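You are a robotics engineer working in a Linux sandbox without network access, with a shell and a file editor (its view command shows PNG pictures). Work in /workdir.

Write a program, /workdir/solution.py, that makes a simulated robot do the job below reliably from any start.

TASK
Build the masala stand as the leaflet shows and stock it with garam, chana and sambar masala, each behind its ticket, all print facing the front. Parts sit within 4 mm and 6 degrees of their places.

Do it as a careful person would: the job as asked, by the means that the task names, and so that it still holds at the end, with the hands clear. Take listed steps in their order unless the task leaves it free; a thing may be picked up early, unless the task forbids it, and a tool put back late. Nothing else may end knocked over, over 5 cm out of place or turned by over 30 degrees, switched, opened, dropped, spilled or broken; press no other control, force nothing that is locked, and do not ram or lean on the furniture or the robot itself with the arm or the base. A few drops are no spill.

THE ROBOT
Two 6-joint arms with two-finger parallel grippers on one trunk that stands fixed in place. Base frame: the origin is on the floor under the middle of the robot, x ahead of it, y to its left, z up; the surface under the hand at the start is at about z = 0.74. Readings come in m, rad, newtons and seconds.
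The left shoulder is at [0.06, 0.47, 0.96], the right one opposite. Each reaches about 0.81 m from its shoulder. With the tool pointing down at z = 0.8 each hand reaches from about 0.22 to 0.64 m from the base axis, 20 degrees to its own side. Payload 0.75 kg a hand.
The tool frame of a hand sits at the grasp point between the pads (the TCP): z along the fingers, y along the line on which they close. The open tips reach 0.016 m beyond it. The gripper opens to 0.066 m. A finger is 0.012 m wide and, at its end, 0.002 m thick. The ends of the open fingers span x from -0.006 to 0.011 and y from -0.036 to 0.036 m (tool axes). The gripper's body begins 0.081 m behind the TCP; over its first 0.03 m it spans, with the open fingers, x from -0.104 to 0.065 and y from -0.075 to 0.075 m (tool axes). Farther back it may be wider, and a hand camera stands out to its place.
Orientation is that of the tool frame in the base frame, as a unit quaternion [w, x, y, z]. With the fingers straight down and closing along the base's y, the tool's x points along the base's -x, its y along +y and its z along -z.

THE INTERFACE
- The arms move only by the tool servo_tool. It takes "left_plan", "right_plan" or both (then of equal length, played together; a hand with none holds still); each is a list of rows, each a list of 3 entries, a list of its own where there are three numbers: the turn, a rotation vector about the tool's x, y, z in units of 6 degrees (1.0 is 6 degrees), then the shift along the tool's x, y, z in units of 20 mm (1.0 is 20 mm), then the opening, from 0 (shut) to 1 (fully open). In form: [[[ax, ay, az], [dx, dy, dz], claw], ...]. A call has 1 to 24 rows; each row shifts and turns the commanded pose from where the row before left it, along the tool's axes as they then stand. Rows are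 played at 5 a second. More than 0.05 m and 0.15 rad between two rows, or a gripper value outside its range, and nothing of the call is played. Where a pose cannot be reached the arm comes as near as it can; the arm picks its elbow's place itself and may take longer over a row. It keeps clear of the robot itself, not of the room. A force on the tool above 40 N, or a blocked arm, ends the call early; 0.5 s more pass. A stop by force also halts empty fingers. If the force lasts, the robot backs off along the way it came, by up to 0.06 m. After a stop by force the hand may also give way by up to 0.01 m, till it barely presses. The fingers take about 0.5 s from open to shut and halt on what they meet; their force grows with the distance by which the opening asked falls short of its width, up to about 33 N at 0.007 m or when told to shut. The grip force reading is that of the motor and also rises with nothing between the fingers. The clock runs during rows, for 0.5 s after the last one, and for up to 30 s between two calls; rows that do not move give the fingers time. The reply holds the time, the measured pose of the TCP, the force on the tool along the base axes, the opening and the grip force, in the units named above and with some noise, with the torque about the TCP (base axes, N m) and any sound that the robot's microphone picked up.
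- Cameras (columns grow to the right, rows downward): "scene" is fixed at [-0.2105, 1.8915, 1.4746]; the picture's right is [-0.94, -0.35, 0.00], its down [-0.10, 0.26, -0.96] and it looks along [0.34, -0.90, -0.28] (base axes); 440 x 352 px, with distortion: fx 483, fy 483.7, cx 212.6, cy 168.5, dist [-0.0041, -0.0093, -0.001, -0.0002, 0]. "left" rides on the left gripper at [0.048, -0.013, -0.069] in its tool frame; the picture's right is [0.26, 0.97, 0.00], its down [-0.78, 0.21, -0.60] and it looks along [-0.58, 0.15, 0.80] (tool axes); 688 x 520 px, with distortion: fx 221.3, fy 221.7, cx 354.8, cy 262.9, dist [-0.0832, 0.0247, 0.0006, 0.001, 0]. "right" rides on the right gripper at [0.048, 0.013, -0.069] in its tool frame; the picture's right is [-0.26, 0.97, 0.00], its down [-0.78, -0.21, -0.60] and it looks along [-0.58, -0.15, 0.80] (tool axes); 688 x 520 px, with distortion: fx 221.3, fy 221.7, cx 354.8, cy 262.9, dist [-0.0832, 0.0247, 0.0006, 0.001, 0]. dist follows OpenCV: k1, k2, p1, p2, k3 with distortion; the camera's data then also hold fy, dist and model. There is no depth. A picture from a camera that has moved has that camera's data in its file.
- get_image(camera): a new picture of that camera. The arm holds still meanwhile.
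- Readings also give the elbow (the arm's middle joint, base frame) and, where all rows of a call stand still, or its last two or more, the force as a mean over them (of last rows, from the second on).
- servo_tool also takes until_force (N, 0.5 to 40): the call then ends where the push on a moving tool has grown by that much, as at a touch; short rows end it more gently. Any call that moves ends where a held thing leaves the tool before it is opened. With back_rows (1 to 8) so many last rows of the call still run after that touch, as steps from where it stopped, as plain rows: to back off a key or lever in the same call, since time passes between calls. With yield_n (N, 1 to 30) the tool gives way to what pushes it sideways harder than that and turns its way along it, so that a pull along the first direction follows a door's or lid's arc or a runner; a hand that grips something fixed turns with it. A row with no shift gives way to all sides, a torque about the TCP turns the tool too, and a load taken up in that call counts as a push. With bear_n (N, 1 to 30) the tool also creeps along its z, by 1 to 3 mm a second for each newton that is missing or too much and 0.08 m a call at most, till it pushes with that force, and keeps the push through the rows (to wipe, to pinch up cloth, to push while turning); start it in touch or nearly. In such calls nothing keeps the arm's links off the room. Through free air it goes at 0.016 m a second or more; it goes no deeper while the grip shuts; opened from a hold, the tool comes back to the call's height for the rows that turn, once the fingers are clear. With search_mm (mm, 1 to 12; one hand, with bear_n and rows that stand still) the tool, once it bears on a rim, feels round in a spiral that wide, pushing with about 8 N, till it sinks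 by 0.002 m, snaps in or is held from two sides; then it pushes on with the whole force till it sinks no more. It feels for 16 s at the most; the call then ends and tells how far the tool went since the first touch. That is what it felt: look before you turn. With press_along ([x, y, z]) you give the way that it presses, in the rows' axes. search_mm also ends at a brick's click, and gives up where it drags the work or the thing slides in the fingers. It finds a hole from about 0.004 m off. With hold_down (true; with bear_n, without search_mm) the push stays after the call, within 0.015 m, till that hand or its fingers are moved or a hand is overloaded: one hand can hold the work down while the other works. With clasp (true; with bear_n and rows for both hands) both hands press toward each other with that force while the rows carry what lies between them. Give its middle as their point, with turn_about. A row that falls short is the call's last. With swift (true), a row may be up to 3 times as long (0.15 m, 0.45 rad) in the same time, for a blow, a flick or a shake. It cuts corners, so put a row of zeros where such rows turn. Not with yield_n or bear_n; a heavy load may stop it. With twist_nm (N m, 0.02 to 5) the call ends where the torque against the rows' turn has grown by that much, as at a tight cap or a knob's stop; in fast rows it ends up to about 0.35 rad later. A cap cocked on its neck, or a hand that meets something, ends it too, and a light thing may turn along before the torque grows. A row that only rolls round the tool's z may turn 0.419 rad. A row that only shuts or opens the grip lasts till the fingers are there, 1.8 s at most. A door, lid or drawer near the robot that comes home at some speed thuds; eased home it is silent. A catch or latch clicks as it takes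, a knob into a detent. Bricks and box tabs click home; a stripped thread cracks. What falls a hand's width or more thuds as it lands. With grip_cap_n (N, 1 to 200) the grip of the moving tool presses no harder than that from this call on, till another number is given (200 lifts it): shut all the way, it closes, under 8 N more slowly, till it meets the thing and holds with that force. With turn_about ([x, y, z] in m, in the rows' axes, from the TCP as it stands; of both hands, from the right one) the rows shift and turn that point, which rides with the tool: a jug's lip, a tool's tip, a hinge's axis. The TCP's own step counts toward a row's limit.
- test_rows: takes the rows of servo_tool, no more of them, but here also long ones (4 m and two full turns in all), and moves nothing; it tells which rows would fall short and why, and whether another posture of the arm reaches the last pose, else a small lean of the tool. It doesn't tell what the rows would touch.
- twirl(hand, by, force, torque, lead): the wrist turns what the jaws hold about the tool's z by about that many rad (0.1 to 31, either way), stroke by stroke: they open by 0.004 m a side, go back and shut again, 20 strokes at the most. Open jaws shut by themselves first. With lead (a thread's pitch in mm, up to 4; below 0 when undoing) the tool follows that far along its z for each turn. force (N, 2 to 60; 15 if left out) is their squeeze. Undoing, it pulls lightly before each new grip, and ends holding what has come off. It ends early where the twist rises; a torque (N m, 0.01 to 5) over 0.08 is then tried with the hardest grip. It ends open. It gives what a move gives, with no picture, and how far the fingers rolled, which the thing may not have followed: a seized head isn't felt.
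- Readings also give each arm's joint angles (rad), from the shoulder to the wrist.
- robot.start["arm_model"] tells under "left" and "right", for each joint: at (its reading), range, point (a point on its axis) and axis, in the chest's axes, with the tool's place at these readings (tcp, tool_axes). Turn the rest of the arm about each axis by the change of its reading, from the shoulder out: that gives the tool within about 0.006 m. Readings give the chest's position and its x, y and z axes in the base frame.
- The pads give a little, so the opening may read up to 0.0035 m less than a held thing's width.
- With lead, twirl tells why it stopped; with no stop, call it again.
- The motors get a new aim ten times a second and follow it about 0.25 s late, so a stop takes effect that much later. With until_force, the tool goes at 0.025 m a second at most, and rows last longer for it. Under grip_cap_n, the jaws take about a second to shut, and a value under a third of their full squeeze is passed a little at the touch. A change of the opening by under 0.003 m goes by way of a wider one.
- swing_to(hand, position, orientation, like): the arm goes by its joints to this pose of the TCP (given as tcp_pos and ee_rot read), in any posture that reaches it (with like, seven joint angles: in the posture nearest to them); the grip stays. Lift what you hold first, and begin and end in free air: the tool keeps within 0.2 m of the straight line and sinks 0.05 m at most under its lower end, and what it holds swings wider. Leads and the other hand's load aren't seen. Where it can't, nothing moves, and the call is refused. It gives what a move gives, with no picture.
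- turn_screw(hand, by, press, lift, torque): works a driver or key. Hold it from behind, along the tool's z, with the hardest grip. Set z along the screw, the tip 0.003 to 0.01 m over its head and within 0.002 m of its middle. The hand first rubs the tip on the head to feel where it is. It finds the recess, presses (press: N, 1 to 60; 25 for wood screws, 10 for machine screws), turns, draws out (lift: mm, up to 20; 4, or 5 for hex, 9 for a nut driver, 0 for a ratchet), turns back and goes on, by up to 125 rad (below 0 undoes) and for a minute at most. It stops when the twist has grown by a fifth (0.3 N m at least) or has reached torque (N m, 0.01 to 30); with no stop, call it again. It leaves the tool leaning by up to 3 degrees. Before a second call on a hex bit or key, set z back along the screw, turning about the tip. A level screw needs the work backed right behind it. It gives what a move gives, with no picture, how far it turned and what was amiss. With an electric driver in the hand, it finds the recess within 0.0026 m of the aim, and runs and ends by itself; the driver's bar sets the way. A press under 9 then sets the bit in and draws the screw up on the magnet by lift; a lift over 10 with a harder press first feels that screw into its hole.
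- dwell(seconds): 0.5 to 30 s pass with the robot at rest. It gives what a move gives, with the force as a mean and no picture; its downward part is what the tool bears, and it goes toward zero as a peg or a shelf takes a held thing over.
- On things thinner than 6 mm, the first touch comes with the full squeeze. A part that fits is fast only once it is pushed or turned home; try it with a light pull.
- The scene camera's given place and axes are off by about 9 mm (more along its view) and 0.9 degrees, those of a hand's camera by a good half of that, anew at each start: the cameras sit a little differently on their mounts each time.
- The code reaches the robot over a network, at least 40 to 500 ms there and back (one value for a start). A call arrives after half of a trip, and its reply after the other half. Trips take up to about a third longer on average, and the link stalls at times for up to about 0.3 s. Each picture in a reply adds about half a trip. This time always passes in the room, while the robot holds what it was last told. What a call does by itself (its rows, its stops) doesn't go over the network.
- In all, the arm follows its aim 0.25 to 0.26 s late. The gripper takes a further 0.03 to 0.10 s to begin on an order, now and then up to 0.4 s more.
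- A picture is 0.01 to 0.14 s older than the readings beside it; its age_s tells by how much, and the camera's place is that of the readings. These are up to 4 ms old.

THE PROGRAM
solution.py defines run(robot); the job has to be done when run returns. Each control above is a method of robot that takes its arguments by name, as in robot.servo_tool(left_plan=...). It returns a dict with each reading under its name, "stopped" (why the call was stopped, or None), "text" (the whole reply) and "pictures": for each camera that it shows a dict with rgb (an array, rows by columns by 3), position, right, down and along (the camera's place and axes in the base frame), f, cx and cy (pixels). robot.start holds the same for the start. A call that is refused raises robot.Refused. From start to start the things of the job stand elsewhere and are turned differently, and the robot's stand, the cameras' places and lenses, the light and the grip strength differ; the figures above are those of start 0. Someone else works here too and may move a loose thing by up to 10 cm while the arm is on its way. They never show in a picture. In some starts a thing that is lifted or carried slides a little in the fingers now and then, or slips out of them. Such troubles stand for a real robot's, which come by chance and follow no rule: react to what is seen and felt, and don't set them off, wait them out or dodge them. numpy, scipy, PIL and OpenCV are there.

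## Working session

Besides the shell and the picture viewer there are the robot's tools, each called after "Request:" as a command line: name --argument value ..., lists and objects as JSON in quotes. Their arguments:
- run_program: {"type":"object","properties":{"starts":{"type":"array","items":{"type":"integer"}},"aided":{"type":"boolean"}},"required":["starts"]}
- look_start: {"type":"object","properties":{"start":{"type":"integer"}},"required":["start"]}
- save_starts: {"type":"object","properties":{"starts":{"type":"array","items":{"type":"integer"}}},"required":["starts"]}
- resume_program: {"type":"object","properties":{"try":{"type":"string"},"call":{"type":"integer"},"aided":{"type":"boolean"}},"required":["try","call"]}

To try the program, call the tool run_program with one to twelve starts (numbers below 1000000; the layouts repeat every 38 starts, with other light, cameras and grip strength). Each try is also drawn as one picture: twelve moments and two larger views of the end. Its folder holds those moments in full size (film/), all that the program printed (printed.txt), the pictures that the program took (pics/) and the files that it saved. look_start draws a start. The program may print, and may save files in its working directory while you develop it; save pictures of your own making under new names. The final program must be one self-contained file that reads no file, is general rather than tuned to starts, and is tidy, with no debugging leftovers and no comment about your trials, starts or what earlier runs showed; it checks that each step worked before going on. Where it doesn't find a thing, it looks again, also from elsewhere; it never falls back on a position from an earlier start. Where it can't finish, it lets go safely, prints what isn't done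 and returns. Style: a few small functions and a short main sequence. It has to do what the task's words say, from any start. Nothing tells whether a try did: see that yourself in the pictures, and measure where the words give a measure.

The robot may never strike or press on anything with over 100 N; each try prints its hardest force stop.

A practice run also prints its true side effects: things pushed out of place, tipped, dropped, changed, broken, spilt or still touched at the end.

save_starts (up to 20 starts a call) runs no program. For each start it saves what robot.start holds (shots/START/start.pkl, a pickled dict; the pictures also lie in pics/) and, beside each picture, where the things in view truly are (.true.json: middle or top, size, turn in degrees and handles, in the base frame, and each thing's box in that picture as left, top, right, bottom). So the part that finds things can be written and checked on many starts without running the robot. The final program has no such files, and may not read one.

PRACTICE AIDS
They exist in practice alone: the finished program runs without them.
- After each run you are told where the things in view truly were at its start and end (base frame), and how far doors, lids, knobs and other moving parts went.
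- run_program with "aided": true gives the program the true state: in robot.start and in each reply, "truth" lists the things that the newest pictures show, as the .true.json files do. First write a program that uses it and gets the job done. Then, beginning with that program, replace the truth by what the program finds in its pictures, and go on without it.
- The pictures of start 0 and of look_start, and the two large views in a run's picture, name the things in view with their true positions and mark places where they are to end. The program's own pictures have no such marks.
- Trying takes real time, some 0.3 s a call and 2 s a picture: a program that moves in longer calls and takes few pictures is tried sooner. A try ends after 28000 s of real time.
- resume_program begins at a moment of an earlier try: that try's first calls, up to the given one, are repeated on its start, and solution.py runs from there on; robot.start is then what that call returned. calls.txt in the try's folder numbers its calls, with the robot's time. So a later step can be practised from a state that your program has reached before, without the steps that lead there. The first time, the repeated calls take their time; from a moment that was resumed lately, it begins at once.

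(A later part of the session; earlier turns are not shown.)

```bash
cd /workdir; cat src/i_plan.py src/j_stand.py
```

```text
# ---------------------------------------------------------------- choosing grasps

PAD = shift(0.003, 0, 0.010)
BACK_OFF = shift(z=-0.05)
# Where on its broad face a part may be pinched (x and z in mm), and what speaks against that point.
PINCHES = {BOX: [(0, 95, 0), (-22, 95, 0.2), (22, 95, 0.2), (-25, 60, 0.6), (25, 60, 0.6), (-22, 15, 1), (22, 15, 1), (0, 102, 1)],
           DIVIDER: [(62, 97, 0.1), (35, 86, 0), (5, 75, 0.6), (-35, 60, 1.2), (70, 50, 1.5), (-70, 30, 2), (0, 15, 1)],
           TICKET: [(0, 32, 0), (-16, 32, 0.6), (16, 32, 0.6), (-19, 12, 1), (19, 12, 1)],
           POST: [(0, 172, 0), (0, 140, 0.3), (0, 90, 0.8)],
           RAIL: [(0, 16, 0), (-20, 16, 0.8), (20, 16, 0.8), (-45, 16, 2.5), (45, 16, 2.5), (0, 6, 1)],
           SIGN: [(0, 54, 0), (-20, 54, 1), (20, 54, 1), (0, 16, 1)]}
TILTS = (0, 10, 20, 28, 35, 40, 45, 52, 60, 75, 90, 110, 135, 160)
# How far the fingers open beyond a part, how much of that has to be free (mm), and what speaks against so little.
OPENINGS = ((24, 24, 0), (12, 12, 0.3), (10, 0, 5))
MEETINGS = np.array([planar(x, y, yaw * DEG, z) @ turn(1, lean * DEG) for x in (0.28, 0.38) for y in (-0.12, 0, 0.12)
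                     for z in (1.08, 1.16) for yaw in range(0, 360, 30) for lean in (0, -30, 30)])
LEAN_COST = 2 * np.abs(MEETINGS[:, 2, 0])
HANDOVER_COST, BLOCKER_COST = 3, 8

Access = collections.namedtuple("Access", "cost opening blockers")
Plan = collections.namedtuple("Plan", "cost thing source chain target tools blockers")
Swing = collections.namedtuple("Swing", "cost thing hand grasp way tools blockers")


def cheapest(options):
    return min(options, key=lambda option: option[0])


def pinch(x, z, tilt, flip):
    """The tool's pose on a part, with the pads at this point of its broad face."""
    return shift(x * MM, 0, z * MM) @ turn(1, (180 - tilt) * DEG) @ turn(2, flip * np.pi) @ inv(PAD)


@functools.cache
def grasps_on(shape):
    """All tool poses at which the hand can hold a part, and what speaks against each."""
    part, found = Obstacles([Thing("part", shape, np.eye(4))]), []
    tilts = {sign * tilt for tilt in TILTS for sign in (1, -1)}
    for (x, z, cost), tilt, flip, quarter in itertools.product(PINCHES[shape], sorted(tilts), (0, 1), range(1 + (shape is POST))):
        pose = turn(2, quarter * np.pi / 2) @ pinch(x, z, tilt, flip)
        inside = shape.gaps(apply(pose @ PAD, [(0, 0.4 * thickness(shape), -0.03)])).min() < 0
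        if part.clear([(hand_shape(round(thickness(shape) / MM) + 24), pose)], 0.006):
            found.append((pose, cost + abs(tilt) / 90 + inside))
    return tuple(map(np.array, zip(*found)))


class Station:
    """A pose at which a part is taken up or set down. It is reached from rise above, and the part is let go at drop."""

    def __init__(self, room, thing, pose, rise=0.04, drop=0, cost=0):
        self.shape, self.pose, self.rise, self.drop, self.cost = thing.shape, pose, rise, drop, cost
        self.obstacles = Obstacles(room.fixtures + [other for other in room.things if other is not thing])

    def strain(self, hand, grasps, spare=1.0):
        tools = self.pose @ grasps
        return hand.strain_along([tools @ BACK_OFF, tools, shift(z=self.rise) @ tools], spare) + self.cost

    def access(self, hand, grasp, loose=(), least=0.003):
        """How wide the fingers can open here, and which of the loose parts would first have to be stood aside."""
        tool, width = shift(z=1.3 * self.drop) @ self.pose @ grasp, thickness(self.shape)
        best = Access(np.inf, width + 0.01, [])
        for spare, free, cost in OPENINGS[1:] if self.drop else OPENINGS:
            if cost < best.cost:
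                blockers = list(dict(self.obstacles.near(hand.solids_at([tool, tool @ BACK_OFF], width + free * MM), least)))
                if all(thing in loose for thing in blockers):
                    best = cheapest([best, Access(cost + BLOCKER_COST * len(blockers), width + spare * MM, blockers)])
        return best


def meeting(room, thing, holds):
    """The best pose in the air at which both hands can have the part in these grasps, or None."""
    middle = shift(*-np.mean([(grasp @ PAD)[:3, 3] for grasp in holds.values()], 0))
    poses = MEETINGS @ middle
    costs = LEAN_COST + sum(hand.strain_along([poses @ grasp, poses @ grasp @ BACK_OFF]) for hand, grasp in holds.items())
    around = Obstacles(room.fixtures + [other for other in room.things if other is not thing])
    for k in np.argsort(costs)[:min(12, np.isfinite(costs).sum())]:
        left, right = (hand.solids_at([poses[k] @ holds[hand]], thickness(thing.shape) + 0.024) for hand in room.hands)
        if not Obstacles([Thing("hand", *solid) for solid in left]).clear(right, 0.007):
            return None
        if around.clear([*left, *right, (thing.shape, poses[k])], 0.04):
            return poses[k]


def handover_costs(room, grasps):
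    """For each grasp of the left hand and each of the right one, what it costs to pass the part between them."""
    if grasps.tobytes() not in room.passes:
        pads = (grasps @ PAD)[:, :3, 3]
        poses = MEETINGS[:, None] @ np.array([shift(*-pad) for pad in pads]) @ grasps
        left, right = (np.float32(hand.strain(poses, 1.5) + LEAN_COST[:, None] / 2) for hand in room.hands)
        costs = np.array([(row[:, None] + right).min(0) for row in left.T]) + HANDOVER_COST
        tips, backs = (np.linalg.norm(points[:, None] - points, axis=2) for points in (pads, (grasps @ shift(z=-0.09))[:, :3, 3]))
        room.passes[grasps.tobytes()] = np.float32(np.where((tips > 0.025) & (backs > 0.125), costs + 0.2 / (backs + 0.01), np.inf))
    return room.passes[grasps.tobytes()]


def cheapest_chain(starts, passes, ends):
    """The best sequence of (hand, grasp) with up to three handovers, and its cost."""
    values = [ends]
    for _ in range(3):
        values.append(np.array([(passes + values[-1][1]).min(1), (passes.T + values[-1][0]).min(1)]))
    totals = starts + values
    count, side, k = np.unravel_index(totals.argmin(), totals.shape)
    chain = [(side, k)]
    for value in values[:count][::-1]:
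        side, k = 1 - side, ((passes.T if side else passes)[k] + value[1 - side]).argmin()
        chain.append((side, k))
    return totals.min(), chain


def plan(room, thing, targets, loose=()):
    """The cheapest chain of hands and grasps that takes a part from where it is to one of the target stations."""
    grasps, own = grasps_on(thing.shape)
    held = np.zeros(len(grasps), bool)
    if thing.carrier in room.hands:
        grasps, own, held = np.r_[grasps, [inv(thing.local)]], np.r_[own, 0], np.r_[held, True]
        source, starts = None, np.array([np.where(held & (thing.carrier is hand), 0, np.inf) for hand in room.hands])
    else:
        source = Station(room, thing, thing.pose)
        starts = np.array([source.strain(hand, grasps) + own / 2 for hand in room.hands])
    ends = np.array([[target.strain(hand, grasps, np.where(held, 0.4, 1)[:, None]) + own for hand in room.hands] for target in targets])
    passes, known = handover_costs(room, grasps) + np.float32(own[:, None] + own) / 2, {}
    while True:
        cost, chain = cheapest_chain(starts, passes, ends.min(0))
        if np.isinf(cost):
            return Plan(cost, thing, None, [], None, [], [])
        best = ends[:, chain[-1][0], chain[-1][1]].argmin()
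        stops = [(source, *chain[0], starts)] * bool(source) + [(targets[best], *chain[-1], ends[best])]
        pairs = [dict(pair) for pair in zip(chain, chain[1:])]
        if fresh := [stop for stop in stops if stop[:3] not in known]:
            station, side, k, costs = fresh[0]
            known[station, side, k] = station.access(room.hands[side], grasps[k], loose, 0.001 if held[k] else 0.003)
            costs[side, k] += known[station, side, k].cost
        elif bad := next((pair for pair in pairs if meeting(room, thing, {room.hands[i]: grasps[pair[i]] for i in pair}) is None), None):
            passes[bad[0], bad[1]] = np.inf
        else:
            return Plan(cost, thing, source, [(room.hands[side], grasps[k]) for side, k in chain], targets[best],
                        [station.pose @ grasps[k] for station, _, k, _ in stops], sum((known[stop[:3]].blockers for stop in stops), []))


def swings():
    """Ways to get the open fingers slantwise around one end of a box and swing it round or draw it in: cost, grasp, and the box's way."""
    for slant, end, side in itertools.product((15, 25, 33, 40, 46), (0, np.pi), (1, -1)):
        hook, angle = 12 - slant / 8, -side * slant * DEG
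        span = thickness(BOX) / np.cos(angle) + hook * MM * abs(np.tan(angle))
        corner = turn(2, end) @ shift(BOX.high[0], side * BOX.high[1]) @ turn(2, angle) @ shift(y=-side * span / 2)
        for cost, pivot, degrees, draw in ((0, -0.04, max(slant, 28), 0.02), (0.5, -0.04, max(slant, 28), 0), (1, 0, max(slant, 28), 0), (2, -0.04, 15, 0.06)):
            middle = turn(2, end) @ shift(pivot)
            way = [shift(*corner[:3, 0] * draw * part) @ middle @ turn(2, -side * degrees * DEG * part) @ inv(middle) for part in np.linspace(0, 1, 5)]
            for z, tilt, flip in itertools.product((55, 75, 95), (40, 50, 60, 70, 80), (0, 1)):
                yield cost + slant / 8 + z / 100, corner @ pinch(6 - hook, z, -tilt, flip), np.array(way)


def plan_swing(room, box, loose=()):
    """The best swing for a box that stands too far off for a square grasp."""
    options, best = [], Swing(np.inf, box, None, None, None, [], [])
    for (cost, grasp, way), hand in itertools.product(swings(), room.hands):
        tools = box.pose @ np.array([grasp @ BACK_OFF, *(way @ grasp), way[-1] @ grasp @ BACK_OFF])
        options.append(Swing(cost + hand.strain_along(tools, 0.3), box, hand, grasp, way, tools, []))
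    around = Obstacles(room.fixtures + [other for other in room.things if other is not box])
    for option in sorted(options, key=lambda option: option.cost):
        if option.cost < best.cost and Obstacles([box]).clear(option.hand.solids_at(option.tools[:2], FULL_WIDTH), 0.001):
            solids = option.hand.solids_at(option.tools, FULL_WIDTH) + [(BOX, shift(z=0.01) @ pose) for pose in box.pose @ option.way[1:]]
            blockers = list(dict(around.near(solids, 0.003)))
            if all(thing in loose for thing in blockers):
                best = cheapest([best, option._replace(cost=option.cost + BLOCKER_COST * len(blockers), blockers=blockers)])
    return best


# ---------------------------------------------------------------- the stand, and where it can be built

class Seat:
    """The place of one part on the base (mm), and how it goes in.

    It is brought from rise above, meets the stand at depth, is held back by lead till then and let go at drop."""

    def __init__(self, name, shape, x, y, z, depth, rise, yaw=0, lead=0, drop=0, bearer=None):
        self.name, self.shape, self.bearer, self.part = name, shape, bearer, None
        self.depth, self.rise, self.lead, self.drop = np.array([depth, rise, lead, drop]) * MM
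        self.local = planar(x * MM, y * MM, yaw * DEG, z * MM)

    def nearest(self, base, pose):
        return max(self.poses(base), key=lambda own: own[:3, 0] @ pose[:3, 0])

    def goal(self, base, pose):
        """Where a part that is near this pose has to go, given how the part that bears it really sits."""
        if not self.bearer:
            return self.nearest(base, pose)
        return self.bearer.part.pose @ inv(self.bearer.nearest(base, self.bearer.part.pose)) @ self.nearest(base, pose)

    def poses(self, base):
        """The poses that fill this seat equally well."""
        ways = {RAIL: 2, POST: 4}.get(self.shape, 1)
        return [base.pose @ self.local @ turn(2, 2 * np.pi * k / ways) for k in range(ways)]

    def stations(self, room, thing):
        return [Station(room, thing, pose, self.rise, self.drop) for pose in self.poses(room.base)]

    def wrists(self):
        """Where, seen from the base, a wrist may be that holds the part over this seat."""
        x, z, _ = PINCHES[self.shape][0]
        tilt = 20 if self.shape is RAIL else 38
        tools = [turn(2, quarter * np.pi / 2 * (self.shape is POST)) @ pinch(x, z, sign * tilt, 0) for sign in (1, -1) for quarter in (0, 1)]
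        return (shift(z=self.rise) @ self.local @ np.array(tools) @ shift(z=-HAND))[:, :3, 3]


def leaflet_steps():
    """The seats of each step, in the leaflet's order."""
    rail = Seat("rail", RAIL, 0, -106, 16, 12, 35, drop=7)
    posts = [Seat("post", POST, x, 105, 30, 50, 68) for x in (-115, 115)]
    return [[Seat("divider", DIVIDER, x, 2, 12, 68, 85, yaw=90, lead=-3) for x in SLOTS],
            [rail],
            [Seat(name + " ticket", TICKET, x, -106, 24, 12, 30, bearer=rail) for name, x in LANES.items()],
            *[[Seat(name, BOX, x, y, z, depth, depth + 14) for name, x in LANES.items()]
              for y, z, depth in ((-53.5, 22, 65), (4.5, 47, 62), (62, 72, 52))],
            posts,
            [Seat("sign", SIGN, 0, 105, 195, 20, 38)]]


def foresee(room, thing, place):
    """The room as it will be when the last part of this kind is due, with the base at this place; and the stations for that part."""
    seats = [seat for step in room.steps for seat in step]
    *earlier, last = seats[:max(k for k, seat in enumerate(seats) if seat.name == thing.name) + 1]
    earlier += [seat for step in room.steps if last in step for seat in step if seat is not last]
    later = copy.copy(room)
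    later.base = Thing("base", BASE, planar(*place))
    later.things = [other for other in room.things if other.name not in [seat.name for seat in [last, *earlier]] and other is not room.base]
    later.things += [later.base] + [Thing(seat.name, seat.shape, seat.local, later.base) for seat in set(earlier)]
    return later, last.stations(later, thing)


def farthest(room, seat, places):
    """How far the nearer arm must stretch to fill a seat, with the base at each of these places (x, y, yaw)."""
    wrists = seat.wrists()
    flat = (places[:, 0] + 1j * places[:, 1])[:, None] + np.exp(1j * places[:, 2:]) * (wrists[:, 0] + 1j * wrists[:, 1])
    return np.min([np.hypot(np.abs(flat - complex(*hand.shoulder[:2])), wrists[:, 2] + TABLE - hand.shoulder[2]) for hand in room.hands], (0, 2))


def stretch_at(room, places):
    return np.max([farthest(room, seat, np.atleast_2d(places)) for step in room.steps for seat in step], 0)


def place_of(pose):
    return np.r_[pose[:2, 3], yaw_of(pose)]


# Walls of the base that can be pinched: x, y and z of their tops, their thickness (mm), and the way they run.
WALLS = [(x, y, z, width, 0) for x in (-112, -70, -22, 22, 70, 112) for y, z, width in ((-83, 30, 14), (-24.5, 55, 13), (33.5, 80, 13))]
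WALLS += [(x, 103, 80, 38, 0) for x in (-85, -22, 22, 85)]
WALLS += [(x, y, z, 18.6, 90) for x in (-150.7, 150.7) for y, z in ((-58, 30), (2, 55), (62, 80))]
MOVABLE = {"sign": 0.003, "rail": 0.003, **dict.fromkeys(LANES, 0.012)}
EASY_REACH = 0.555


def dragged(place, grip, moves, steps=12):
    """The places that the base passes through as its grip point is drawn along each of the moves."""
    point, yaw = complex(*place[:2]) + np.exp(1j * place[2]) * grip, np.full(len(moves), place[2])
    places = []
    for k in range(1, steps + 1):
        yaw = yaw + (np.conj(np.exp(1j * yaw) * grip) * moves / steps).imag / (0.2 ** 2 + abs(grip) ** 2)
        middle = point + moves * k / steps - np.exp(1j * yaw) * grip
        places.append(np.c_[middle.real, middle.imag, yaw])
    return np.array(places)


def base_gap(places, thing):
    """How near the base comes to a thing on the table, at each of these places."""
    low, high = thing.shape.low, thing.shape.high
    xs, ys = (np.linspace(low[k], high[k], int((high[k] - low[k]) / 0.02) + 2) for k in (0, 1))
    outline = apply(thing.pose, [(x, y, 0) for x in xs for y in ys if x in xs[[0, -1]] or y in ys[[0, -1]]])
    local = np.complex64(outline[:, 0] + 1j * outline[:, 1] - (places[..., :1] + 1j * places[..., 1:2])) * np.exp(-1j * places[..., 2:])
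    return np.maximum(np.abs(local.real) - BASE.high[0], np.abs(local.imag) - BASE.high[1]).min(-1)


def rate_pulls(room, wall):
    """Rates straight pulls at one wall: for each, the stretch that is left plus its drawbacks, and the base's way."""
    here = place_of(room.base.pose)
    moves = np.array([complex(x, y) for x in np.arange(-0.33, 0.01, 0.01) for y in np.arange(-0.1, 0.101, 0.01)])
    slant = np.abs(np.cos(np.angle(moves) - here[2] - wall[4] * DEG))
    ways = dragged(here, complex(*wall[:2]) * MM, moves)
    stretch = stretch_at(room, ways[-1])
    front = ways[-1, :, 0] - np.abs(np.c_[np.cos(ways[-1, :, 2]), np.sin(ways[-1, :, 2])]) @ BASE.high[:2]
    overhang = (room.table.pose[0, 3] + TABLE_TOP.low[0] - front).clip(0)
    costs = np.maximum(stretch, EASY_REACH) + 0.05 * stretch + 0.01 * np.abs(moves) + 0.25 * overhang + 0.002 * slant
    keep = (overhang < 0.025) & (front > 0.235) & (stretch < stretch_at(room, here) - 0.006) & ((slant < 0.7) | (wall[3] > 30))
    ways, costs = ways[:, keep], costs[keep]
    for thing in room.things:
        now = base_gap(here, thing)
        if thing is not room.base and not thing.carrier and now < 0.2:
            gaps = base_gap(ways, thing).min(0)
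            crowding = np.where(gaps < min(0.006, now - 0.002), np.inf, 0.4 * (min(0.025, now) - gaps).clip(0))
            costs += np.minimum(crowding, MOVABLE.get(thing.name, np.inf))
    return costs, ways


def wall_grasps(wall):
    x, y, z, _, yaw = wall
    seat = planar(x * MM, y * MM, yaw * DEG, z * MM)
    return np.array([seat @ pinch(0, abs(tilt) / 14 - 2, tilt, flip) for tilt in (-38, -28, -15, 0, 15, 28, 38) for flip in (0, 1)])


def choose_pull(room):
    """The pull that best brings the base within reach: hand, wall, grasp, the base's way and what is in that way; or None."""
    options = []
    for wall in WALLS:
        costs, ways = rate_pulls(room, wall)
        grasps = wall_grasps(wall)
        for k in np.argsort(costs)[:min(40, np.isfinite(costs).sum())]:
            poses = np.array([shift(z=0.05) @ room.base.pose, room.base.pose, planar(*ways[5, k]), planar(*ways[-1, k])])
            for hand in room.hands:
                strain = hand.strain_along(poses[:, None] @ grasps)
                options += [(costs[k] + 0.002 * strain[j], hand, wall, grasps[j], ways[:, k]) for j in np.flatnonzero(np.isfinite(strain))]
    for _, hand, wall, grasp, way in sorted(options, key=lambda option: option[0])[:300]:
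        loose = [thing for thing in room.loose() if base_gap(way, thing).min() < min(0.008, base_gap(place_of(room.base.pose), thing) - 0.002)]
        around = room.obstacles(hand, [room.base, *loose], alone=True)
        shape = hand_shape(2 * round(wall[3] / 2) + 20)
        if Obstacles([room.base]).clear([(shape, shift(z=0.004) @ room.base.pose @ grasp)], 0.0001) and \
                around.clear([(shape, pose @ grasp) for pose in [room.base.pose] + [planar(*place) for place in way]], 0.008):
            return hand, wall, grasp, way, loose


def free_spots(room, thing, zones):
    """Spots on the table where a part fits, off the zones and no two alike; and how much room it has at each."""
    low, high = thing.shape.low, thing.shape.high
    spots = np.array([planar(x, y, yaw * DEG) for x in np.arange(0.24, 0.7, 0.02) for y in np.arange(-0.8, 0.8, 0.015) for yaw in range(0, 180, 15)])
    outline = np.array([(x, y, 0, 1) for x in np.linspace(low[0], high[0], int(high[0] / 0.015) + 2) for y in (low[1], high[1])]).T
    points = np.swapaxes(spots @ outline, 1, 2)
    gaps = 0.01 + (TABLE_TOP.high[:2] - np.abs(points @ inv(room.table.pose).T)[..., :2]).min((1, 2))
    for shape, pose in [(other.shape, other.pose) for other in room.things if other is not thing and not other.carrier] + zones:
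        local = (points @ inv(pose).T)[..., :2]
        gaps = np.minimum(gaps, np.maximum(local - shape.high[:2], shape.low[:2] - local).max(2).min(1))
        spots, points, gaps = (values[gaps > 0.015] for values in (spots, points, gaps))
    merits, kept = gaps.clip(0, 0.06) - 0.02 * np.abs(spots[:, 0, 3] - 0.42), []
    while len(kept) < 200 and np.isfinite(merits).any():
        kept.append(best := merits.argmax())
        merits[(np.linalg.norm(spots[:, :2, 3] - spots[best, :2, 3], axis=1) < 0.04) & (np.abs(spots[:, :2, 0] @ spots[best, :2, 0]) > 0.9)] = -np.inf
    return np.r_[spots[kept], spots[kept] @ turn(2, np.pi)], np.tile(gaps[kept].clip(0, 0.06), 2)


def parking(room, thing, zones, place):
    """Stations on the table at which a part can wait until it is due, the base being at this place by then."""
    spots, gaps = free_spots(room, thing, zones + [(BASE, planar(*place) @ shift(y=-0.06))])
    (later, goals), here = foresee(room, thing, place), Station(room, thing, thing.pose)
    grasps = grasps_on(thing.shape)[0][grasps_on(thing.shape)[1] < 0.8]
    there, onward = [], []
    for hand in room.hands:
        strain = hand.strain(spots[:, None] @ grasps)
        there.append((strain + here.strain(hand, grasps)).min(1))
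        onward.append(np.minimum(strain + np.min([goal.strain(hand, grasps) for goal in goals], 0), strain + 5).min(1))
    costs = np.min(there, 0).clip(0, 6) + np.min(onward, 0) - 80 * gaps
    stations = []
    for k in np.argsort(costs)[:40]:
        cost = plan(later, Thing(thing.name, thing.shape, spots[k]), goals).cost
        stations.append(Station(room, thing, spots[k], cost=min(cost, 30) - 80 * gaps[k]))
        if sum(station.cost < 10 for station in stations) == 12:
            break
    if not stations:
        raise Trouble(f"there is no room to stand the {thing.name} aside")
    return stations
```

```bash
cd /workdir; cat src/k_act.py src/l_seat.py src/m_job.py src/y_dev.py
```

```text
# ---------------------------------------------------------------- watching

ADRIFT = spread(2.5, 2.5, 0.5, 0.5)
IN_GRIP = np.r_[0.003, 0.0005, 0.003, np.array([0.7, 3, 0.7]) * DEG]
IN_RACK = spread(0.5, 0.1, 0.7, 0.5)
COARSE = (8, 6, 4, 3, 2, 1.5)


def align(room, views, spreads, landmarks):
    """Fits the cameras and the named things to the pictures, while the landmarks stay put."""
    if landmarks is None:
        landmarks = [thing for thing in room.things if thing.carrier not in room.hands and thing.shape is not LEAFLET
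                     and any(np.linalg.norm(thing.pose[:3, 3] - view.camera[:3, 3]) < 0.6 for view in views)]
    hits = adjust(views, dict.fromkeys(landmarks, FIXED) | spreads, room.scene(), COARSE, ADRIFT)
    for view in views:
        view.drift, view.slack = view.camera @ inv(view.arm.camera_pose(view.q)), np.zeros(6)
    return hits


def second_guess(room, thing, views, freedom, span):
    """Keeps the pose of a thing unless a wider search finds one that fits clearly better; returns how well it fits."""
    others = scan(thing, views, room.scene(), span, span / 8, np.arange(-24, 25, 3) * DEG, 5)[:2]
    return best_fit(thing, views, room.scene(), [(thing.pose, FIXED, 0.16 / (1 + len(views)) + 0.03)] + [(pose, freedom, 0) for pose in others])


def observe(room, hands, spreads=None, landmarks=None):
    """Takes a picture with each hand, and fits the hands, their loads and the named things to them."""
    views = [hand.look() for hand in hands]
    loads = [hand.held for hand in hands if hand.held]
    hits = align(room, views, dict.fromkeys(loads, IN_GRIP) | (spreads or {}), landmarks)
    note("observe", views=views, room=room, hits=hits)
    for thing in loads:
        before = thing.local
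        fit = second_guess(room, thing, views, IN_GRIP, 0.016)
        note("slid", before=before, thing=thing, fit=fit)
    return hits


def leeway(thing):
    """What may have shifted about a part that rests somewhere."""
    if not thing.carrier:
        return {thing: ON_TABLE}
    return {thing: IN_RACK} | leeway(thing.carrier)


def check_place(room, hands, thing):
    """Looks whether a resting part, or what it rests in, is still where it was."""
    lowest, before = [*leeway(thing)][-1], thing.pose
    observe(room, hands, leeway(thing))
    fit = second_guess(room, lowest, [hand.view for hand in hands], ON_TABLE, 0.024)
    note(f"place {thing.name} {fit:.2f}", error=to_vector(inv(before) @ thing.pose))
    if fit < 0.42:
        raise Trouble(f"the {lowest.name} is not where it was", lowest)
    if np.linalg.norm(thing.pose[:3, 3] - before[:3, 3]) > 0.008:
        raise Trouble(f"the {lowest.name} has shifted")


def find_again(room, thing):
    """Looks from above for a thing that has been moved."""
    views = [view for hand in room.hands if not hand.held for view in views_of(room, hand, thing.pose[:3, 3])]
    align(room, views, {}, [other for other in room.things if not other.rides(thing) and other.carrier not in room.hands and other.shape is not LEAFLET])
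    before = thing.pose
    found = relocate(thing, views, room.things)
    note(f"relocated {thing.name} {found}", error=to_vector(inv(before) @ thing.pose), views_all=views)
    if not found:
        raise Trouble(f"the {thing.name} is not to be seen", thing)
    if thing.shape in PRINTS:
        read_print(room, thing, views)


def send_witness(room, hand, lowest):
    """Sends the other hand to where its camera sees the held part go down to this pose."""
    thing, other = hand.held, room.other(hand)
    low = Thing(thing.name, thing.shape, shift(z=0.01) @ lowest)
    later = [Thing("hand", *solid) for solid in hand.solids(hand.solve(low.pose @ inv(thing.local)), hand.width)]
    scene = [each for each in room.things if each is not thing] + later
    around = Obstacles(room.fixtures + room.things + later + hand.body())
    score, q = vantage(other, low, scene, around, lambda *sight: min(clearness(*sight), 2.5))
    note(f"witness {score:.2f}")
    if q is not other.q:
        room.travel(other, q)


# ---------------------------------------------------------------- handling parts

HAND_ROOM = Shape(brick(170, 170, 1))


def firmest(thing):
    """The hardest that a part may be squeezed, by one hand or by both together."""
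    return 26 if thing.shape is BOX else FULL_SQUEEZE


def take(hand, thing, squeeze):
    """Shuts the fingers on a part, which they bring into their middle."""
    hand.grip(0, squeeze)
    if abs(hand.width + 0.001 - thickness(thing.shape)) > 0.003:
        raise Trouble(f"the fingers did not close on the {thing.name} (opening {hand.width / MM:.0f} mm)", thing)
    local = inv(hand.pose) @ thing.pose
    if thing.shape is POST and abs(local[1, 0]) > abs(local[1, 1]):
        local = local @ turn(2, np.pi / 2)
    normal = local[:3, 1] * np.sign(local[1, 1])
    straight = PAD @ from_vector(np.r_[0, 0, 0, Rotation.align_vectors([(0, 1, 0)], [normal])[0].as_rotvec()]) @ inv(PAD) @ local
    if thing.carrier is None or isinstance(thing.carrier, Thing):
        thing.rested = thing.carrier, thing.local
    thing.carrier, thing.local, hand.held = hand, shift(y=-straight[1, 3]) @ straight, thing


def climb(room, hand, tool, load, least):
    """How far above this tool pose the hand gets its load clear of what is around, as far as it can reach up."""
    around = room.obstacles(hand, [load[0]], alone=True)
    rise = least
    while rise < 0.16 and not around.clear([(load[0].shape, shift(z=rise) @ tool @ load[1])], 0.025) \
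            and np.isfinite(hand.strain(shift(z=rise + 0.01) @ tool, 0.5)):
        rise += 0.01
    return rise


def reach_for(room, hand, thing, grasp, opening):
    """Brings the open fingers around a resting part."""
    hand.grip(opening)
    room.travel(hand, hand.solve(thing.pose @ grasp @ BACK_OFF))
    check_place(room, [hand], thing)
    for back in (0.03, 0.022, 0):
        hand.glide(thing.pose @ grasp @ shift(z=-back), 0.008)
    check_place(room, [hand], thing)
    if np.linalg.norm((inv(thing.pose @ grasp) @ hand.pose)[:3, 3]) > 0.002:
        hand.glide(thing.pose @ grasp)
    note("at grasp", error=to_vector(inv(thing.pose @ grasp) @ hand.pose))


def pick(room, hand, thing, station, grasp):
    reach_for(room, hand, thing, grasp, station.access(hand, grasp).opening)
    take(hand, thing, firmest(thing))
    hand.glide(shift(z=climb(room, hand, hand.pose, (thing, thing.local), station.rise)) @ hand.pose)


def swing(room, box, hand, grasp, way):
    """Pinches one end of a box lightly, and slides it round on the table."""
    reach_for(room, hand, box, grasp, FULL_WIDTH)
    hand.grip(0, 10)
    note("hooked", error=to_vector(inv(box.pose @ grasp) @ hand.pose))
    hand.follow(hand.solve(inv(hand.drift) @ box.pose @ way[1:] @ grasp), free=False)
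    note("swung", error=to_vector(inv(box.pose @ way[-1] @ grasp) @ hand.pose))
    box.local = box.pose @ way[-1]
    hand.grip(FULL_WIDTH)
    hand.glide(hand.pose @ BACK_OFF)
    find_again(room, box)


def carry(room, hand, station):
    thing = hand.held
    tool = station.pose @ inv(thing.local)
    room.travel(hand, hand.solve(shift(z=climb(room, hand, tool, (thing, thing.local), station.rise)) @ tool))


def let_go(room, hand, opening, carrier):
    thing = hand.held
    thing.put(thing.pose, carrier)
    hand.held = None
    hand.grip(opening)
    hand.glide(hand.pose @ BACK_OFF)


def set_down(room, hand, station):
    """Stands the held part on the table."""
    thing = hand.held
    opening = station.access(hand, inv(thing.local), least=0.001).opening
    carry(room, hand, station)
    observe(room, [hand])
    hand.glide(shift(z=0.015) @ station.pose @ inv(thing.local))
    hand.glide(shift(z=-0.004) @ station.pose @ inv(thing.local), 0.005, free=False)
    note("down", error=to_vector(inv(station.pose) @ thing.pose))
    let_go(room, hand, opening, None)
    thing.local = planar(*place_of(thing.pose))
    observe(room, [hand], leeway(thing))
    note("set", error=to_vector(inv(station.pose) @ thing.pose))


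def hand_over(room, giver, grasp):
    """Passes the held part to the other hand, which takes it in this grasp."""
    thing, taker = giver.held, room.other(giver)
    pose = meeting(room, thing, {giver: inv(thing.local), taker: grasp})
    room.travel(giver, giver.solve(pose @ inv(thing.local)))
    observe(room, [giver])
    taker.grip(thickness(thing.shape) + 0.024)
    room.travel(taker, taker.solve(thing.pose @ grasp @ BACK_OFF))
    for last in (BACK_OFF, np.eye(4), np.eye(4)):
        taker.glide(thing.pose @ grasp @ last)
        observe(room, [taker], landmarks=[thing])
        note("meet", error=to_vector(inv(thing.pose @ grasp @ last) @ taker.pose))
    giver.grip(0, firmest(thing) / 2)
    take(taker, thing, firmest(thing) / 2)
    giver.held = None
    giver.grip(thickness(thing.shape) + 0.024)
    taker.grip(0, firmest(thing))
    giver.glide(giver.pose @ BACK_OFF)


def bring(room, things, stations, loose=()):
    """Gets one of these parts into a hand that can set it on one of its stations, moving loose parts if need be; returns hand and station."""
    for _ in range(12):
        held = [thing for thing in things if thing.carrier in room.hands]
        best = cheapest(plan(room, thing, stations(thing), () if held else loose) for thing in held or things)
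        note(f"plan {best.cost:.1f} " + best.thing.name + " " + "".join(hand.name[0] for hand, _ in best.chain) + "".join(" !" + thing.name for thing in best.blockers), chain=best.chain)
        if not best.chain and not held:
            best = cheapest([best] + [plan_swing(room, thing, loose) for thing in things if thing.shape is BOX and not thing.carrier])
        if best.blockers:
            zones = [(HAND_ROOM, planar(*apply(tool, (0, 0, -back))[:2], 0)) for tool in best.tools for back in (0, 0.12, 0.24)]
            persist(room, park, best.blockers[0], zones)
        elif isinstance(best, Swing):
            swing(room, best.thing, best.hand, best.grasp, best.way)
        elif best.source:
            pick(room, best.chain[0][0], best.thing, best.source, best.chain[0][1])
        elif len(best.chain) > 1:
            hand_over(room, best.chain[0][0], best.chain[1][1])
        elif best.chain:
            return best.chain[0][0], best.target
        elif held and loose:
            park(room, held[0])
        else:
            break
    raise Trouble(f"no way is found to bring the {things[0].name}")


def park(room, thing, zones=(), loose=(), place=None):
    """Stands a part aside, off the zones, till it is due on the base at this place."""
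    place = place_of(room.base.pose) if place is None else place
    set_down(room, *bring(room, [thing], lambda _: parking(room, thing, list(zones), place), loose))


def pull(room, hand, wall, grasp, way):
    """Pinches a wall of the base and slides the base along the way, for as long as the grip holds and nothing is in the way."""
    base, opening, lag = room.base, wall[3] * MM + 0.02, np.zeros(3)
    hand.grip(opening)
    room.travel(hand, hand.solve(shift(z=0.05) @ base.pose @ grasp))
    check_place(room, [hand], base)
    hand.glide(shift(z=0.012) @ base.pose @ grasp)
    check_place(room, [hand], base)
    hand.glide(shift(z=-0.004) @ base.pose @ grasp, 0.004, free=False)
    hand.grip(0)
    for last, place in zip([place_of(base.pose), *way], [*way, way[-1]]):
        goal, start, before = planar(*place) @ grasp, hand.pose, base.pose
        places = np.array([place_of(before), place_of(planar(*place) @ inv(planar(*last)) @ before)])
        gaps = [base_gap(places, thing) for thing in room.things if thing is not base and not thing.carrier]
        if any(then < min(0, now - 0.001) for now, then in gaps):
            note("in the way")
            break
        stopped = hand.glide(shift(*lag) @ shift(z=-0.003) @ goal, 0.006, free=False)
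        base.local = planar(*place_of(hand.pose @ inv(start) @ before))
        observe(room, [hand], leeway(base))
        second_guess(room, base, [hand.view], ON_TABLE, 0.024)
        lag = (lag + 0.5 * (goal - base.pose @ grasp)[:3, 3] * (1, 1, 0)).clip(-0.025, 0.025)
        note("pulled", error=to_vector(inv(planar(*place)) @ base.pose))
        if stopped or hand.width < 0.006 or np.linalg.norm((hand.pose - base.pose @ grasp)[:2, 3]) > 0.015:
            break
    hand.glide(hand.pose, free=False)
    hand.grip(opening)
    hand.glide(shift(z=0.05) @ hand.pose)
    find_again(room, base)


# ---------------------------------------------------------------- seating parts

def sweep(hand, goal, top, bottom, size):
    """Lowers the held part from one height over its goal to another, swaying it so that it finds its way in."""
    phase = np.arange(1, 23) / 22 * 2 * np.pi
    sways = size * np.c_[0.8 * np.sin(phase), np.sin(3 * phase)]
    poses = [goal @ shift(x, y, z) @ inv(hand.held.local) for (x, y), z in zip(sways, np.interp(phase, (0, 1, 5), (top, top, bottom)))]
    hand.follow(hand.solve(inv(hand.drift) @ np.array(poses)), free=False)


def lower(room, hand, seat):
    """Lowers the held part into its seat in short steps, looking and swaying it where it catches."""
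    thing, base = hand.held, room.base
    goal = lambda height: seat.goal(base, thing.pose) @ shift(x=seat.lead * (height > seat.depth - 0.008))
    error = lambda height=0: (inv(goal(height)) @ thing.pose)[:3, 3]
    look = lambda: observe(room, room.hands, {seat.bearer.part: spread(0.5, 0, 0, 0.2)} if seat.bearer else {}, base.group(room.things))
    for height in (seat.depth + 0.013, seat.depth + 0.007):
        hand.glide(goal(height) @ shift(z=height) @ inv(thing.local), 0.004)
    look()
    note("hover", error=to_vector(inv(goal(0)) @ thing.pose))
    stuck, bias = 0, 0.5 * error(height) * (1, 1, 0)
    while stuck < 5:
        height = error()[2]
        if height < max(seat.drop + 0.002, 0.0045 * (stuck > 0)):
            return
        target = max(height - (0.007 if stuck else 0.009), seat.drop - 0.001 if seat.drop else -0.003)
        if stuck:
            sweep(hand, goal(height) @ shift(*-bias), height + 0.001, target, 0.002 + 0.0005 * stuck)
        else:
            hand.glide(goal(height) @ shift(*-bias) @ shift(z=target) @ inv(thing.local), 0.003, free=False)
        note("sweep" if stuck else "down", error=to_vector(inv(goal(0)) @ thing.pose), bias=bias)
        stuck = stuck + 1 if error()[2] > height - 0.003 else 0
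        if stuck:
            look()
            note("stuck", error=to_vector(inv(goal(0)) @ thing.pose))
        miss = error(height) - (0, 0, target)
        bias = (bias + 0.5 * (miss - miss.clip(-0.001, 0.001)) * (1, 1, not stuck)).clip(-0.006, 0.006)
    hand.glide(shift(z=seat.rise + 0.005 - height) @ hand.pose)
    raise Trouble(f"the {thing.name} does not go in")


def check_seated(room, seat, thing):
    """Looks where a part that was let go has come to rest."""
    observe(room, room.hands, landmarks=[other for other in room.base.group(room.things) if other is not thing])
    goal = seat.goal(room.base, thing.pose)
    loose = spread(3, 3, 3, 3)
    trials = [(goal, spread(1.5, 0, 0, 1), 0.1), (goal, loose, 0), (thing.pose, loose, 0)]
    fit = best_fit(thing, [hand.view for hand in room.hands], room.scene(), trials)
    middle = shift(z=thing.shape.high[2] / 2)
    error = to_vector(inv(goal @ middle) @ thing.pose @ middle)
    note(f"left {fit:.2f}", error=error)
    if fit < 0.4 or np.linalg.norm(error[:3]) > 0.0038 or np.linalg.norm(error[3:]) > 5.5 * DEG:
        raise Trouble(f"the {thing.name} does not sit in its place")


def fill(room, seat):
    """Brings a part to its seat and sets it in."""
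    taken = [other.part for step in room.steps for other in step]
    spare = [thing for thing in room.named(seat.name) if thing not in taken]
    hand, station = bring(room, [thing for thing in spare if thing.carrier is room.base] or spare, lambda thing: seat.stations(room, thing), room.loose())
    thing, opening = hand.held, station.access(hand, inv(hand.held.local), least=0.001).opening
    carry(room, hand, station)
    send_witness(room, hand, station.pose)
    check_place(room, room.hands, room.base)
    note("above", error=to_vector(inv(seat.goal(room.base, thing.pose)) @ thing.pose))
    lower(room, hand, seat)
    let_go(room, hand, opening, room.base)
    check_seated(room, seat, thing)
    seat.part = thing


# ---------------------------------------------------------------- the job

def recover(room, thing):
    """Draws empty hands back from what they are near, and looks for a thing that has gone astray."""
    for hand in room.hands:
        if not hand.held and not room.obstacles(hand).clear(hand.solids(hand.q, hand.width), 0.02):
            hand.grip(min(max(hand.opening, hand.width + 0.02), FULL_WIDTH))
            hand.glide(hand.pose @ BACK_OFF)
    if thing and thing.carrier not in room.hands:
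        if not thing.carrier and thing.pose[2, 3] > TABLE + 0.001:
            thing.carrier, thing.local = thing.rested
        find_again(room, [*leeway(thing)][-1])


def persist(room, step, *arguments):
    """Does a step, and starts it over after a fresh look when something goes wrong."""
    trouble = None
    for _ in range(5):
        try:
            if trouble:
                recover(room, trouble.thing)
            return step(room, *arguments)
        except Trouble as newest:
            note("TROUBLE " + str(newest))
            trouble = newest
    raise trouble


def place_base(room):
    """Draws the base to where the arms reach all its seats, clearing its way first."""
    for _ in range(6):
        choice = stretch_at(room, place_of(room.base.pose)) > EASY_REACH + 0.015 and choose_pull(room)
        note(f"stretch {stretch_at(room, place_of(room.base.pose))[0]:.3f}")
        if not choice:
            return
        hand, wall, grasp, way, loose = choice
        note(f"pull {hand.name} {wall} to {way[-1].round(3).tolist()} {stretch_at(room, way[-1])[0]:.3f} {[thing.name for thing in loose]}")
        for thing in loose:
            persist(room, park, thing, [(BASE, planar(*place)) for place in way[::-3]], (), way[-1])
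        pull(room, hand, wall, grasp, way)


def gather(room):
    """Stands nearer those boxes that could not be fetched past the stocked stand."""
    for box in room.named(*LANES):
        later, goals = foresee(room, box, place_of(room.base.pose))
        if not plan(later, box, goals).chain and not plan_swing(later, box).hand:
            note("gather")
            persist(room, park, box, (), room.loose())


def build(room):
    for step in room.steps:
        for seat in sorted(step, key=lambda seat: -farthest(room, seat, place_of(room.base.pose)[None])[0]):
            if not seat.part:
                note("seat", seat=seat)
                persist(room, fill, seat)


def withdraw(room):
    """Sets down what the hands still hold, and takes them clear."""
    for hand in sorted(room.hands, key=lambda hand: not hand.held):
        try:
            if hand.held:
                persist(room, park, hand.held)
            persist(room, Room.rest, hand)
        except (Trouble, hand.robot.Refused) as trouble:
            print(f"The {hand.name} hand is not clear: {trouble}.")


def run(robot):
    room = Room(robot)
    note("start", room=room)
    try:
        for step in (survey, place_base, gather, build):
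            persist(room, step)
    except (Trouble, robot.Refused) as trouble:
        missing = [seat.name for step in room.steps for seat in step if not seat.part]
        print(f"Stopped because {trouble}. Not in place: {', '.join(missing)}.")
    withdraw(room)
def note(*words, **more):
    NOTE(*words, **more)


def NOTE(*words, **more):
    pass
```

```bash
cd /workdir; cat t36.py; cat replay.py; cat lines.sh dig.sh; cat dv.py | head -60; ls runs | tail -30
```

```text
"""scores the in-grip estimate over the seat against the truth"""
from replay import *
WORD={'divider':'divider','rail':'rail','post':'post','sign':'sign','ticket':'price'}
def cases(log):
    k=plan=None
    for i,l in enumerate(log.text):
        if m:=re.match(r' *(\d+) ==== (.*?) \[ *(\S+) +(\S+?) *\]',l): k,name,xy,first=int(m[1]),m[2],(float(m[3]),float(m[4])),True
        if m:=re.match(r' *\d+ plan .* ([lr]) \((\S+),(\S+),(\S+),cam(..)\)',l): plan=m.groups()
        if ' witness ' in l and k and first and plan:
            first=False;ev=[]
            for l2 in log.text[i+1:]:
                if 'TROUBLE' in l2 or ' left ' in l2: break
                if (m:=re.match(r' *(\d+) o\d+ l .* r .*\*',l2)): ev.append(int(m[1]))
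            if len(ev)>1: yield k,name,xy,plan,ev[:5]
def one(log,G,k,name,xy,plan,ev,show=None):
    room=log.room(k);h=room.hands[plan[0]=='r'];log.set(room,ev[0])
    seat=next(s for st in leaflet_steps() for s in st if s.name==name and np.abs(s.local[:2,3]*1e3-xy).max()<1)
    for hh in room.hands: hh.drift=np.eye(4)
    thing=next(t for t in room.named(name) if t.carrier is not room.base)
    opts=[turn(2,q*np.pi/2*(seat.shape is POST))@pinch(float(plan[1]),float(plan[2]),s*float(plan[3]),f) for s in(1,-1) for f in(0,1) for q in(0,1)]
    if seat.shape is POST: opts=[pinch(0,float(plan[2]),s*float(plan[3]),f) for s in(1,-1) for f in(0,1)]
    err=lambda g:min(np.linalg.norm(to_vector(inv(p)@h.pose@inv(g))*(10,10,0,1,1,1)) for p in seat.poses(room.base))
    thing.carrier,thing.local,h.held=h,inv(min(opts,key=err)),thing
    out=[]
    for j,n in enumerate(ev):
        log.set(room,n);it=iter((n-1,n));Hand.look=lambda s:log.view(room,next(it))
        if j==0:
            try: check_place(room,room.hands,room.base)
            except Trouble: pass
        else: observe(room,room.hands,{},room.base.group(room.things))
        T=log.truth(n)+log.truth(n-1);c=apply(thing.pose,(thing.shape.low+thing.shape.high)/2);B=room.base.pose
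        b=next((t for t in T if 'base' in t['name']),None);w=WORD.get(name.split()[-1],name)
        cand=[t for t in T if w in t['name']]
        if not b or not cand: continue
        true=lambda t:G[:3,:3]@(np.array(t['centre'])-b['centre'])+apply(B,(0,0,.04))
        t=min(cand,key=lambda t:np.linalg.norm(true(t)-c));e=(c-true(t))@thing.pose[:3,:3]*1e3
        if np.abs(e).max()>30: continue
        g=thing.local;tl=np.degrees(np.arccos(min(1,thing.pose[2,2])))
        out.append(np.r_[j,e,tl-t['tilt'],g[1,2]/DEG,g[1,0]/DEG,share([a for v in room.hands for a in adjust([v.view],{thing:FIXED},room.scene(),(1.5,),FIXED)[thing]])])
        if show: show(room,thing,n)
    return out
def main(runs,tag):
    R=[]
    for run in runs:
        log=Log(run);G=log.gauge()
        for c in cases(log):
            if 'ticket' in c[1] and c[0] in(587,758): continue
            for o in one(log,G,*c): R.append((run,c[0],c[1].split()[-1] if c[1] not in LANES else 'box',o))
    pickle.dump(R,open(f'/tmp/{tag}.pkl','wb'));report(R,tag)
def report(R,tag):
    print('==',tag)
    for kind in('box','divider','ticket','rail','post','sign'):
        for lab,f in(('hover',lambda j:j==1),('stuck',lambda j:j>1)):
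            E=np.array([o for _,_,k,o in R if k==kind and f(o[0])])
            if len(E): print(f'{kind:8}{lab} n={len(E):2} rms xyz,tilt,oop,yaw',np.sqrt((E[:,1:7]**2).mean(0)).round(1),'max',np.abs(E[:,1:7]).max(0).round(1),'fit %.2f'%E[:,7].mean(),flush=True)
RUNS=['030_start78','030_start96','030_start77','030_start106','028_start7','028_start19']
if __name__=='__main__':
    import time;t=time.time();main(RUNS,'old');print(time.time()-t)
"""pictures and readings of a logged run, by call number"""
import sys,glob,json,os,re,pickle; sys.path.insert(0,'/workdir')
from core import *
import core,devrun
from PIL import Image
class Log:
    def __init__(s,run):
        s.run=run;s.L=pickle.load(open(f'/workdir/runs/{run}/calls.pkl','rb'));s.text=open(f'/workdir/runs/{run}/printed.txt').read().split('\n')
        files=[f for f in sorted(glob.glob(f'/workdir/runs/{run}/pics/*.json'),key=lambda f:int(os.path.basename(f).split('_')[0])) if 'true' not in f and '/000_' not in f]
        s.files=dict(zip([i for i,l in enumerate(s.L) if l[0]=='get_image'],files))
    def pic(s,n):
        d=json.load(open(s.files[n]));d['rgb']=np.array(Image.open(s.files[n][:-4]+'png').convert('RGB'));return d
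    def room(s,k):
        class U(pickle.Unpickler):
            def persistent_load(s,k): return getattr(core,k)
        r=U(open(f'/workdir/runs/{s.run}/k{k}.pkl','rb')).load()
        return r[0] if isinstance(r,tuple) else r['room'] if isinstance(r,dict) else r
    def set(s,room,n):
        j=max(i for i in range(n+1) if s.L[i][0]!='get_image')
        for h in room.hands: h.read(s.L[j][2])
    def view(s,room,n):
        h=room.hands[s.L[n][1]['camera']=='right'];j=max(i for i in range(n+1) if s.L[i][0]!='get_image');h.read(s.L[j][2])
        v=View(h,s.pic(n),h.width);h.q,v.drift=v.q,h.drift;v.place();h.view=v;return v
    def truth(s,n): return next(r['truth'] for _,_,r in s.L[n::-1] if r.get('truth'))
    def gauge(s):
        """true -> own frame"""
        k=min(int(os.path.basename(f)[1:-4]) for f in glob.glob(f'/workdir/runs/{s.run}/k*.pkl'));room=s.room(k)
        P=np.array([t['centre'][:2] for t in s.L[0][2]['truth']]);A=np.array([t.pose[:2,3] for t in room.things]);D=np.linalg.norm(P[:,None]-A,axis=2);Q=A[D.argmin(1)];P,Q=P[D.min(1)<.015],Q[D.min(1)<.015]
        p,q=P-P.mean(0),Q-Q.mean(0);a=np.arctan2((p[:,0]*q[:,1]-p[:,1]*q[:,0]).sum(),(p*q).sum())
        return planar(*Q.mean(0),a,0)@shift(*-P.mean(0))
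awk -v a=$2 -v b=$3 '$1+0>=a && $1+0<=b' runs/$1/printed.txt | grep -E "hover|stuck|down|sweep|slid|above|left|TROUBLE|!!|witness|plan|at grasp|meet" | sed -E "s/TRUE.*[ ;]([a-z]+\(${4:-[-0-9]+},[^;]*).*/T \1/; s/ [lr]:w/ w/; s/  +/ /g" | cut -c1-150
#!/bin/sh
# digest of a run's log: sh dig.sh RUN [from] [to]
grep -E "TROUBLE|!!|====|stretch|pull |Trace|DONE|slid|reloc|left |hooked|swung|Stopped|not clear|in the way|Error|plan .*(!|[lr][lr])|gather|fallen" runs/$1/printed.txt | awk -v a=${2:-0} -v b=${3:-99999} '($1+0>=a && $1+0<=b) || $1+0==0' | sed 's/TRUE.*//; s/||.*//; s/stopped in row//; s/; the commanded.*//' | cut -c1-110 | awk '!s[$0]++' | awk '{ if ($2=="====") printf "\n%s %s %s %s %s %s", $1,$3,$4,$5,$6,$7; else if ($2=="left") printf " => %s %s(%s,%s,%s)", $1,$3,$4,$5,$6; else printf "\n    %s", $0 }'; echo
from core import *
import pickle,glob,time,re
from mont import mont
np.set_printoptions(precision=1,suppress=True,linewidth=200)
def shots(run,s):
    L=pickle.load(open(f'/workdir/runs/{run:03d}_start{s}/log.pkl','rb'));out=[];truth={}
    for e in L:
        for t in (e['r'].get('truth') or []): truth.setdefault((t['name'],tuple(np.round(t['centre'],2))),t)
        if e['kind']=='pic': out.append((e['h'],e['r']['pictures'][e['h']],r[e['h']+'_grip_width']))
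        else: r=e['r']
    return out,list(truth.values())
def tpose(t): return planar(t['centre'][0],t['centre'][1],t['yaw']*DEG,t['foot_top_z'][0])
def dots(im,uv,c,scale=1,r=12):
    for u in uv: cv2.circle(im,tuple(np.round(((u+.5)*scale-.5)*16).clip(-1e5,1e5).astype(int)),r,c,-1,cv2.LINE_AA,4)
def overlay(v,things,scale=1,mask=True,spacing=3):
    im=v.rgb.copy()
    if mask: im[v.free==0]=im[v.free==0]//2+np.uint8([0,0,70])
    im=cv2.resize(im,None,fx=scale,fy=scale,interpolation=cv2.INTER_CUBIC)
    for k,t in enumerate(things):
        P,_=v.edge_points(t,things,spacing/scale);dots(im,v.project(P),[(0,255,255),(0,255,0),(255,255,255),(255,0,255)][k%4],scale)
    return im
def calibrated(run,s,verbose=False):
  S,truth=shots(run,s)
  base=Thing('base',BASE,tpose([t for t in truth if 'base' in t['name']][0]));T0=base.pose.copy();arms=[];good=[];allv=[];walls=[]
  for h,side in (('left',1),('right',-1)):
    a=Arm(h,side);arms.append(a);W=[View(a,p,w) for hh,p,w in [x for x in S if x[0]==h][:2]];a.mount,g=fit_mount(a,W);walls.append(W)
    V=[View(a,p,w) for hh,p,w in S if hh==h][2:];allv+=V
    for v in V:
        sh,P=lock_on(base,v,[d*DEG for d in (-8,-4,0,4,8)])
        if sh>.75:
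            v.slack=to_vector(inv(v.camera)@base.pose@inv(P)@v.camera);v.place();good.append(v)
  r=adjust(good,{base:np.array([1e-4,1e-4,1e-7,1e-7,1e-7,.005])},arms=arms,radii=(3,3,2,2,1.5,1.5))
  for v in allv: v.place();v.__dict__.pop('edge_distance',None)
  return arms,allv,base,truth,walls
def surveyed(s):
    d=pickle.load(open(sorted(glob.glob(f'/workdir/runs/*_start{s}/survey.pkl'))[-1],'rb'))
    for h in d['room'].hands: h.__dict__.setdefault('way',np.zeros(6))
    return d
COL=dict(garam=(255,60,60),chana=(255,220,0),sambar=(0,220,0),other=(150,100,255),base=(200,110,110),sign=(255,160,0),rail=(255,255,200))
def chart(things,title='',k=330,extra=(),table=None):
    im=np.zeros((int(.8*k),int(1.7*k),3),np.uint8)
    px=lambda P:np.c_[(.85-P[:,1])*k,(.95-P[:,0])*k].round().astype(np.int32)
    for y in(.47,-.47): cv2.circle(im,tuple(px(np.array([[.06,y]]))[0].tolist()),int(.6*k),(50,50,90),1)
    if table is not None: cv2.polylines(im,[px(np.array([(table[0][i],table[1][j]) for i,j in((0,0),(0,1),(1,1),(1,0))]))],True,(120,120,120))
    for t in [*things,*extra]:
        c=(0,255,255) if t in extra else COL.get(t.name,(200,160,100));cv2.polylines(im,[cv2.convexHull(px(apply(t.pose,t.shape.corners)))],True,c)
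        if t.name in('base','sign',*LANES): cv2.polylines(im,[px(apply(t.pose,[(0,t.shape.low[1],0),(0,t.shape.low[1]-.015,0)]))],False,c)
    cv2.putText(im,str(title),(5,18),0,.55,(255,255,255));return im

SH={'base':BASE,'divider':DIVIDER,'ticket':TICKET,'post':POST,**{k:v[0] for k,v in KINDS.items()}}
def things_of(s):
    T=[]
    for n,l,c in pickle.load(open(f'/workdir/rooms/{s}.pkl','rb'))['things']: T.append(Thing(n,SH[n],l,None if c is None else T[c]))
    return T
def redone(s):
    d=surveyed(s);r=pickle.load(open(f'/workdir/rooms/{s}.pkl','rb'));d['room'].things=things_of(s)
    for h,g in zip(d['room'].hands,r['hands']): h.errors=g.errors
    for v,k in zip(d['views'],r['slack']): v.slack=k;v.drift=np.eye(4);v.place()
    return d
def planroom(s):
019_start31
019_start32
019_start33
019_start34
019_start35
020_start36
020_start37
021_start6
022_start6
023_start6
024_start6
025_start6
026_start6
027_start6
028_start19
028_start3
028_start7
028_start8
029_start39
029_start40
029_start51
029_start58
029_start68
029_start74
030_start106
030_start112
030_start77
030_start78
030_start89
030_start96
```

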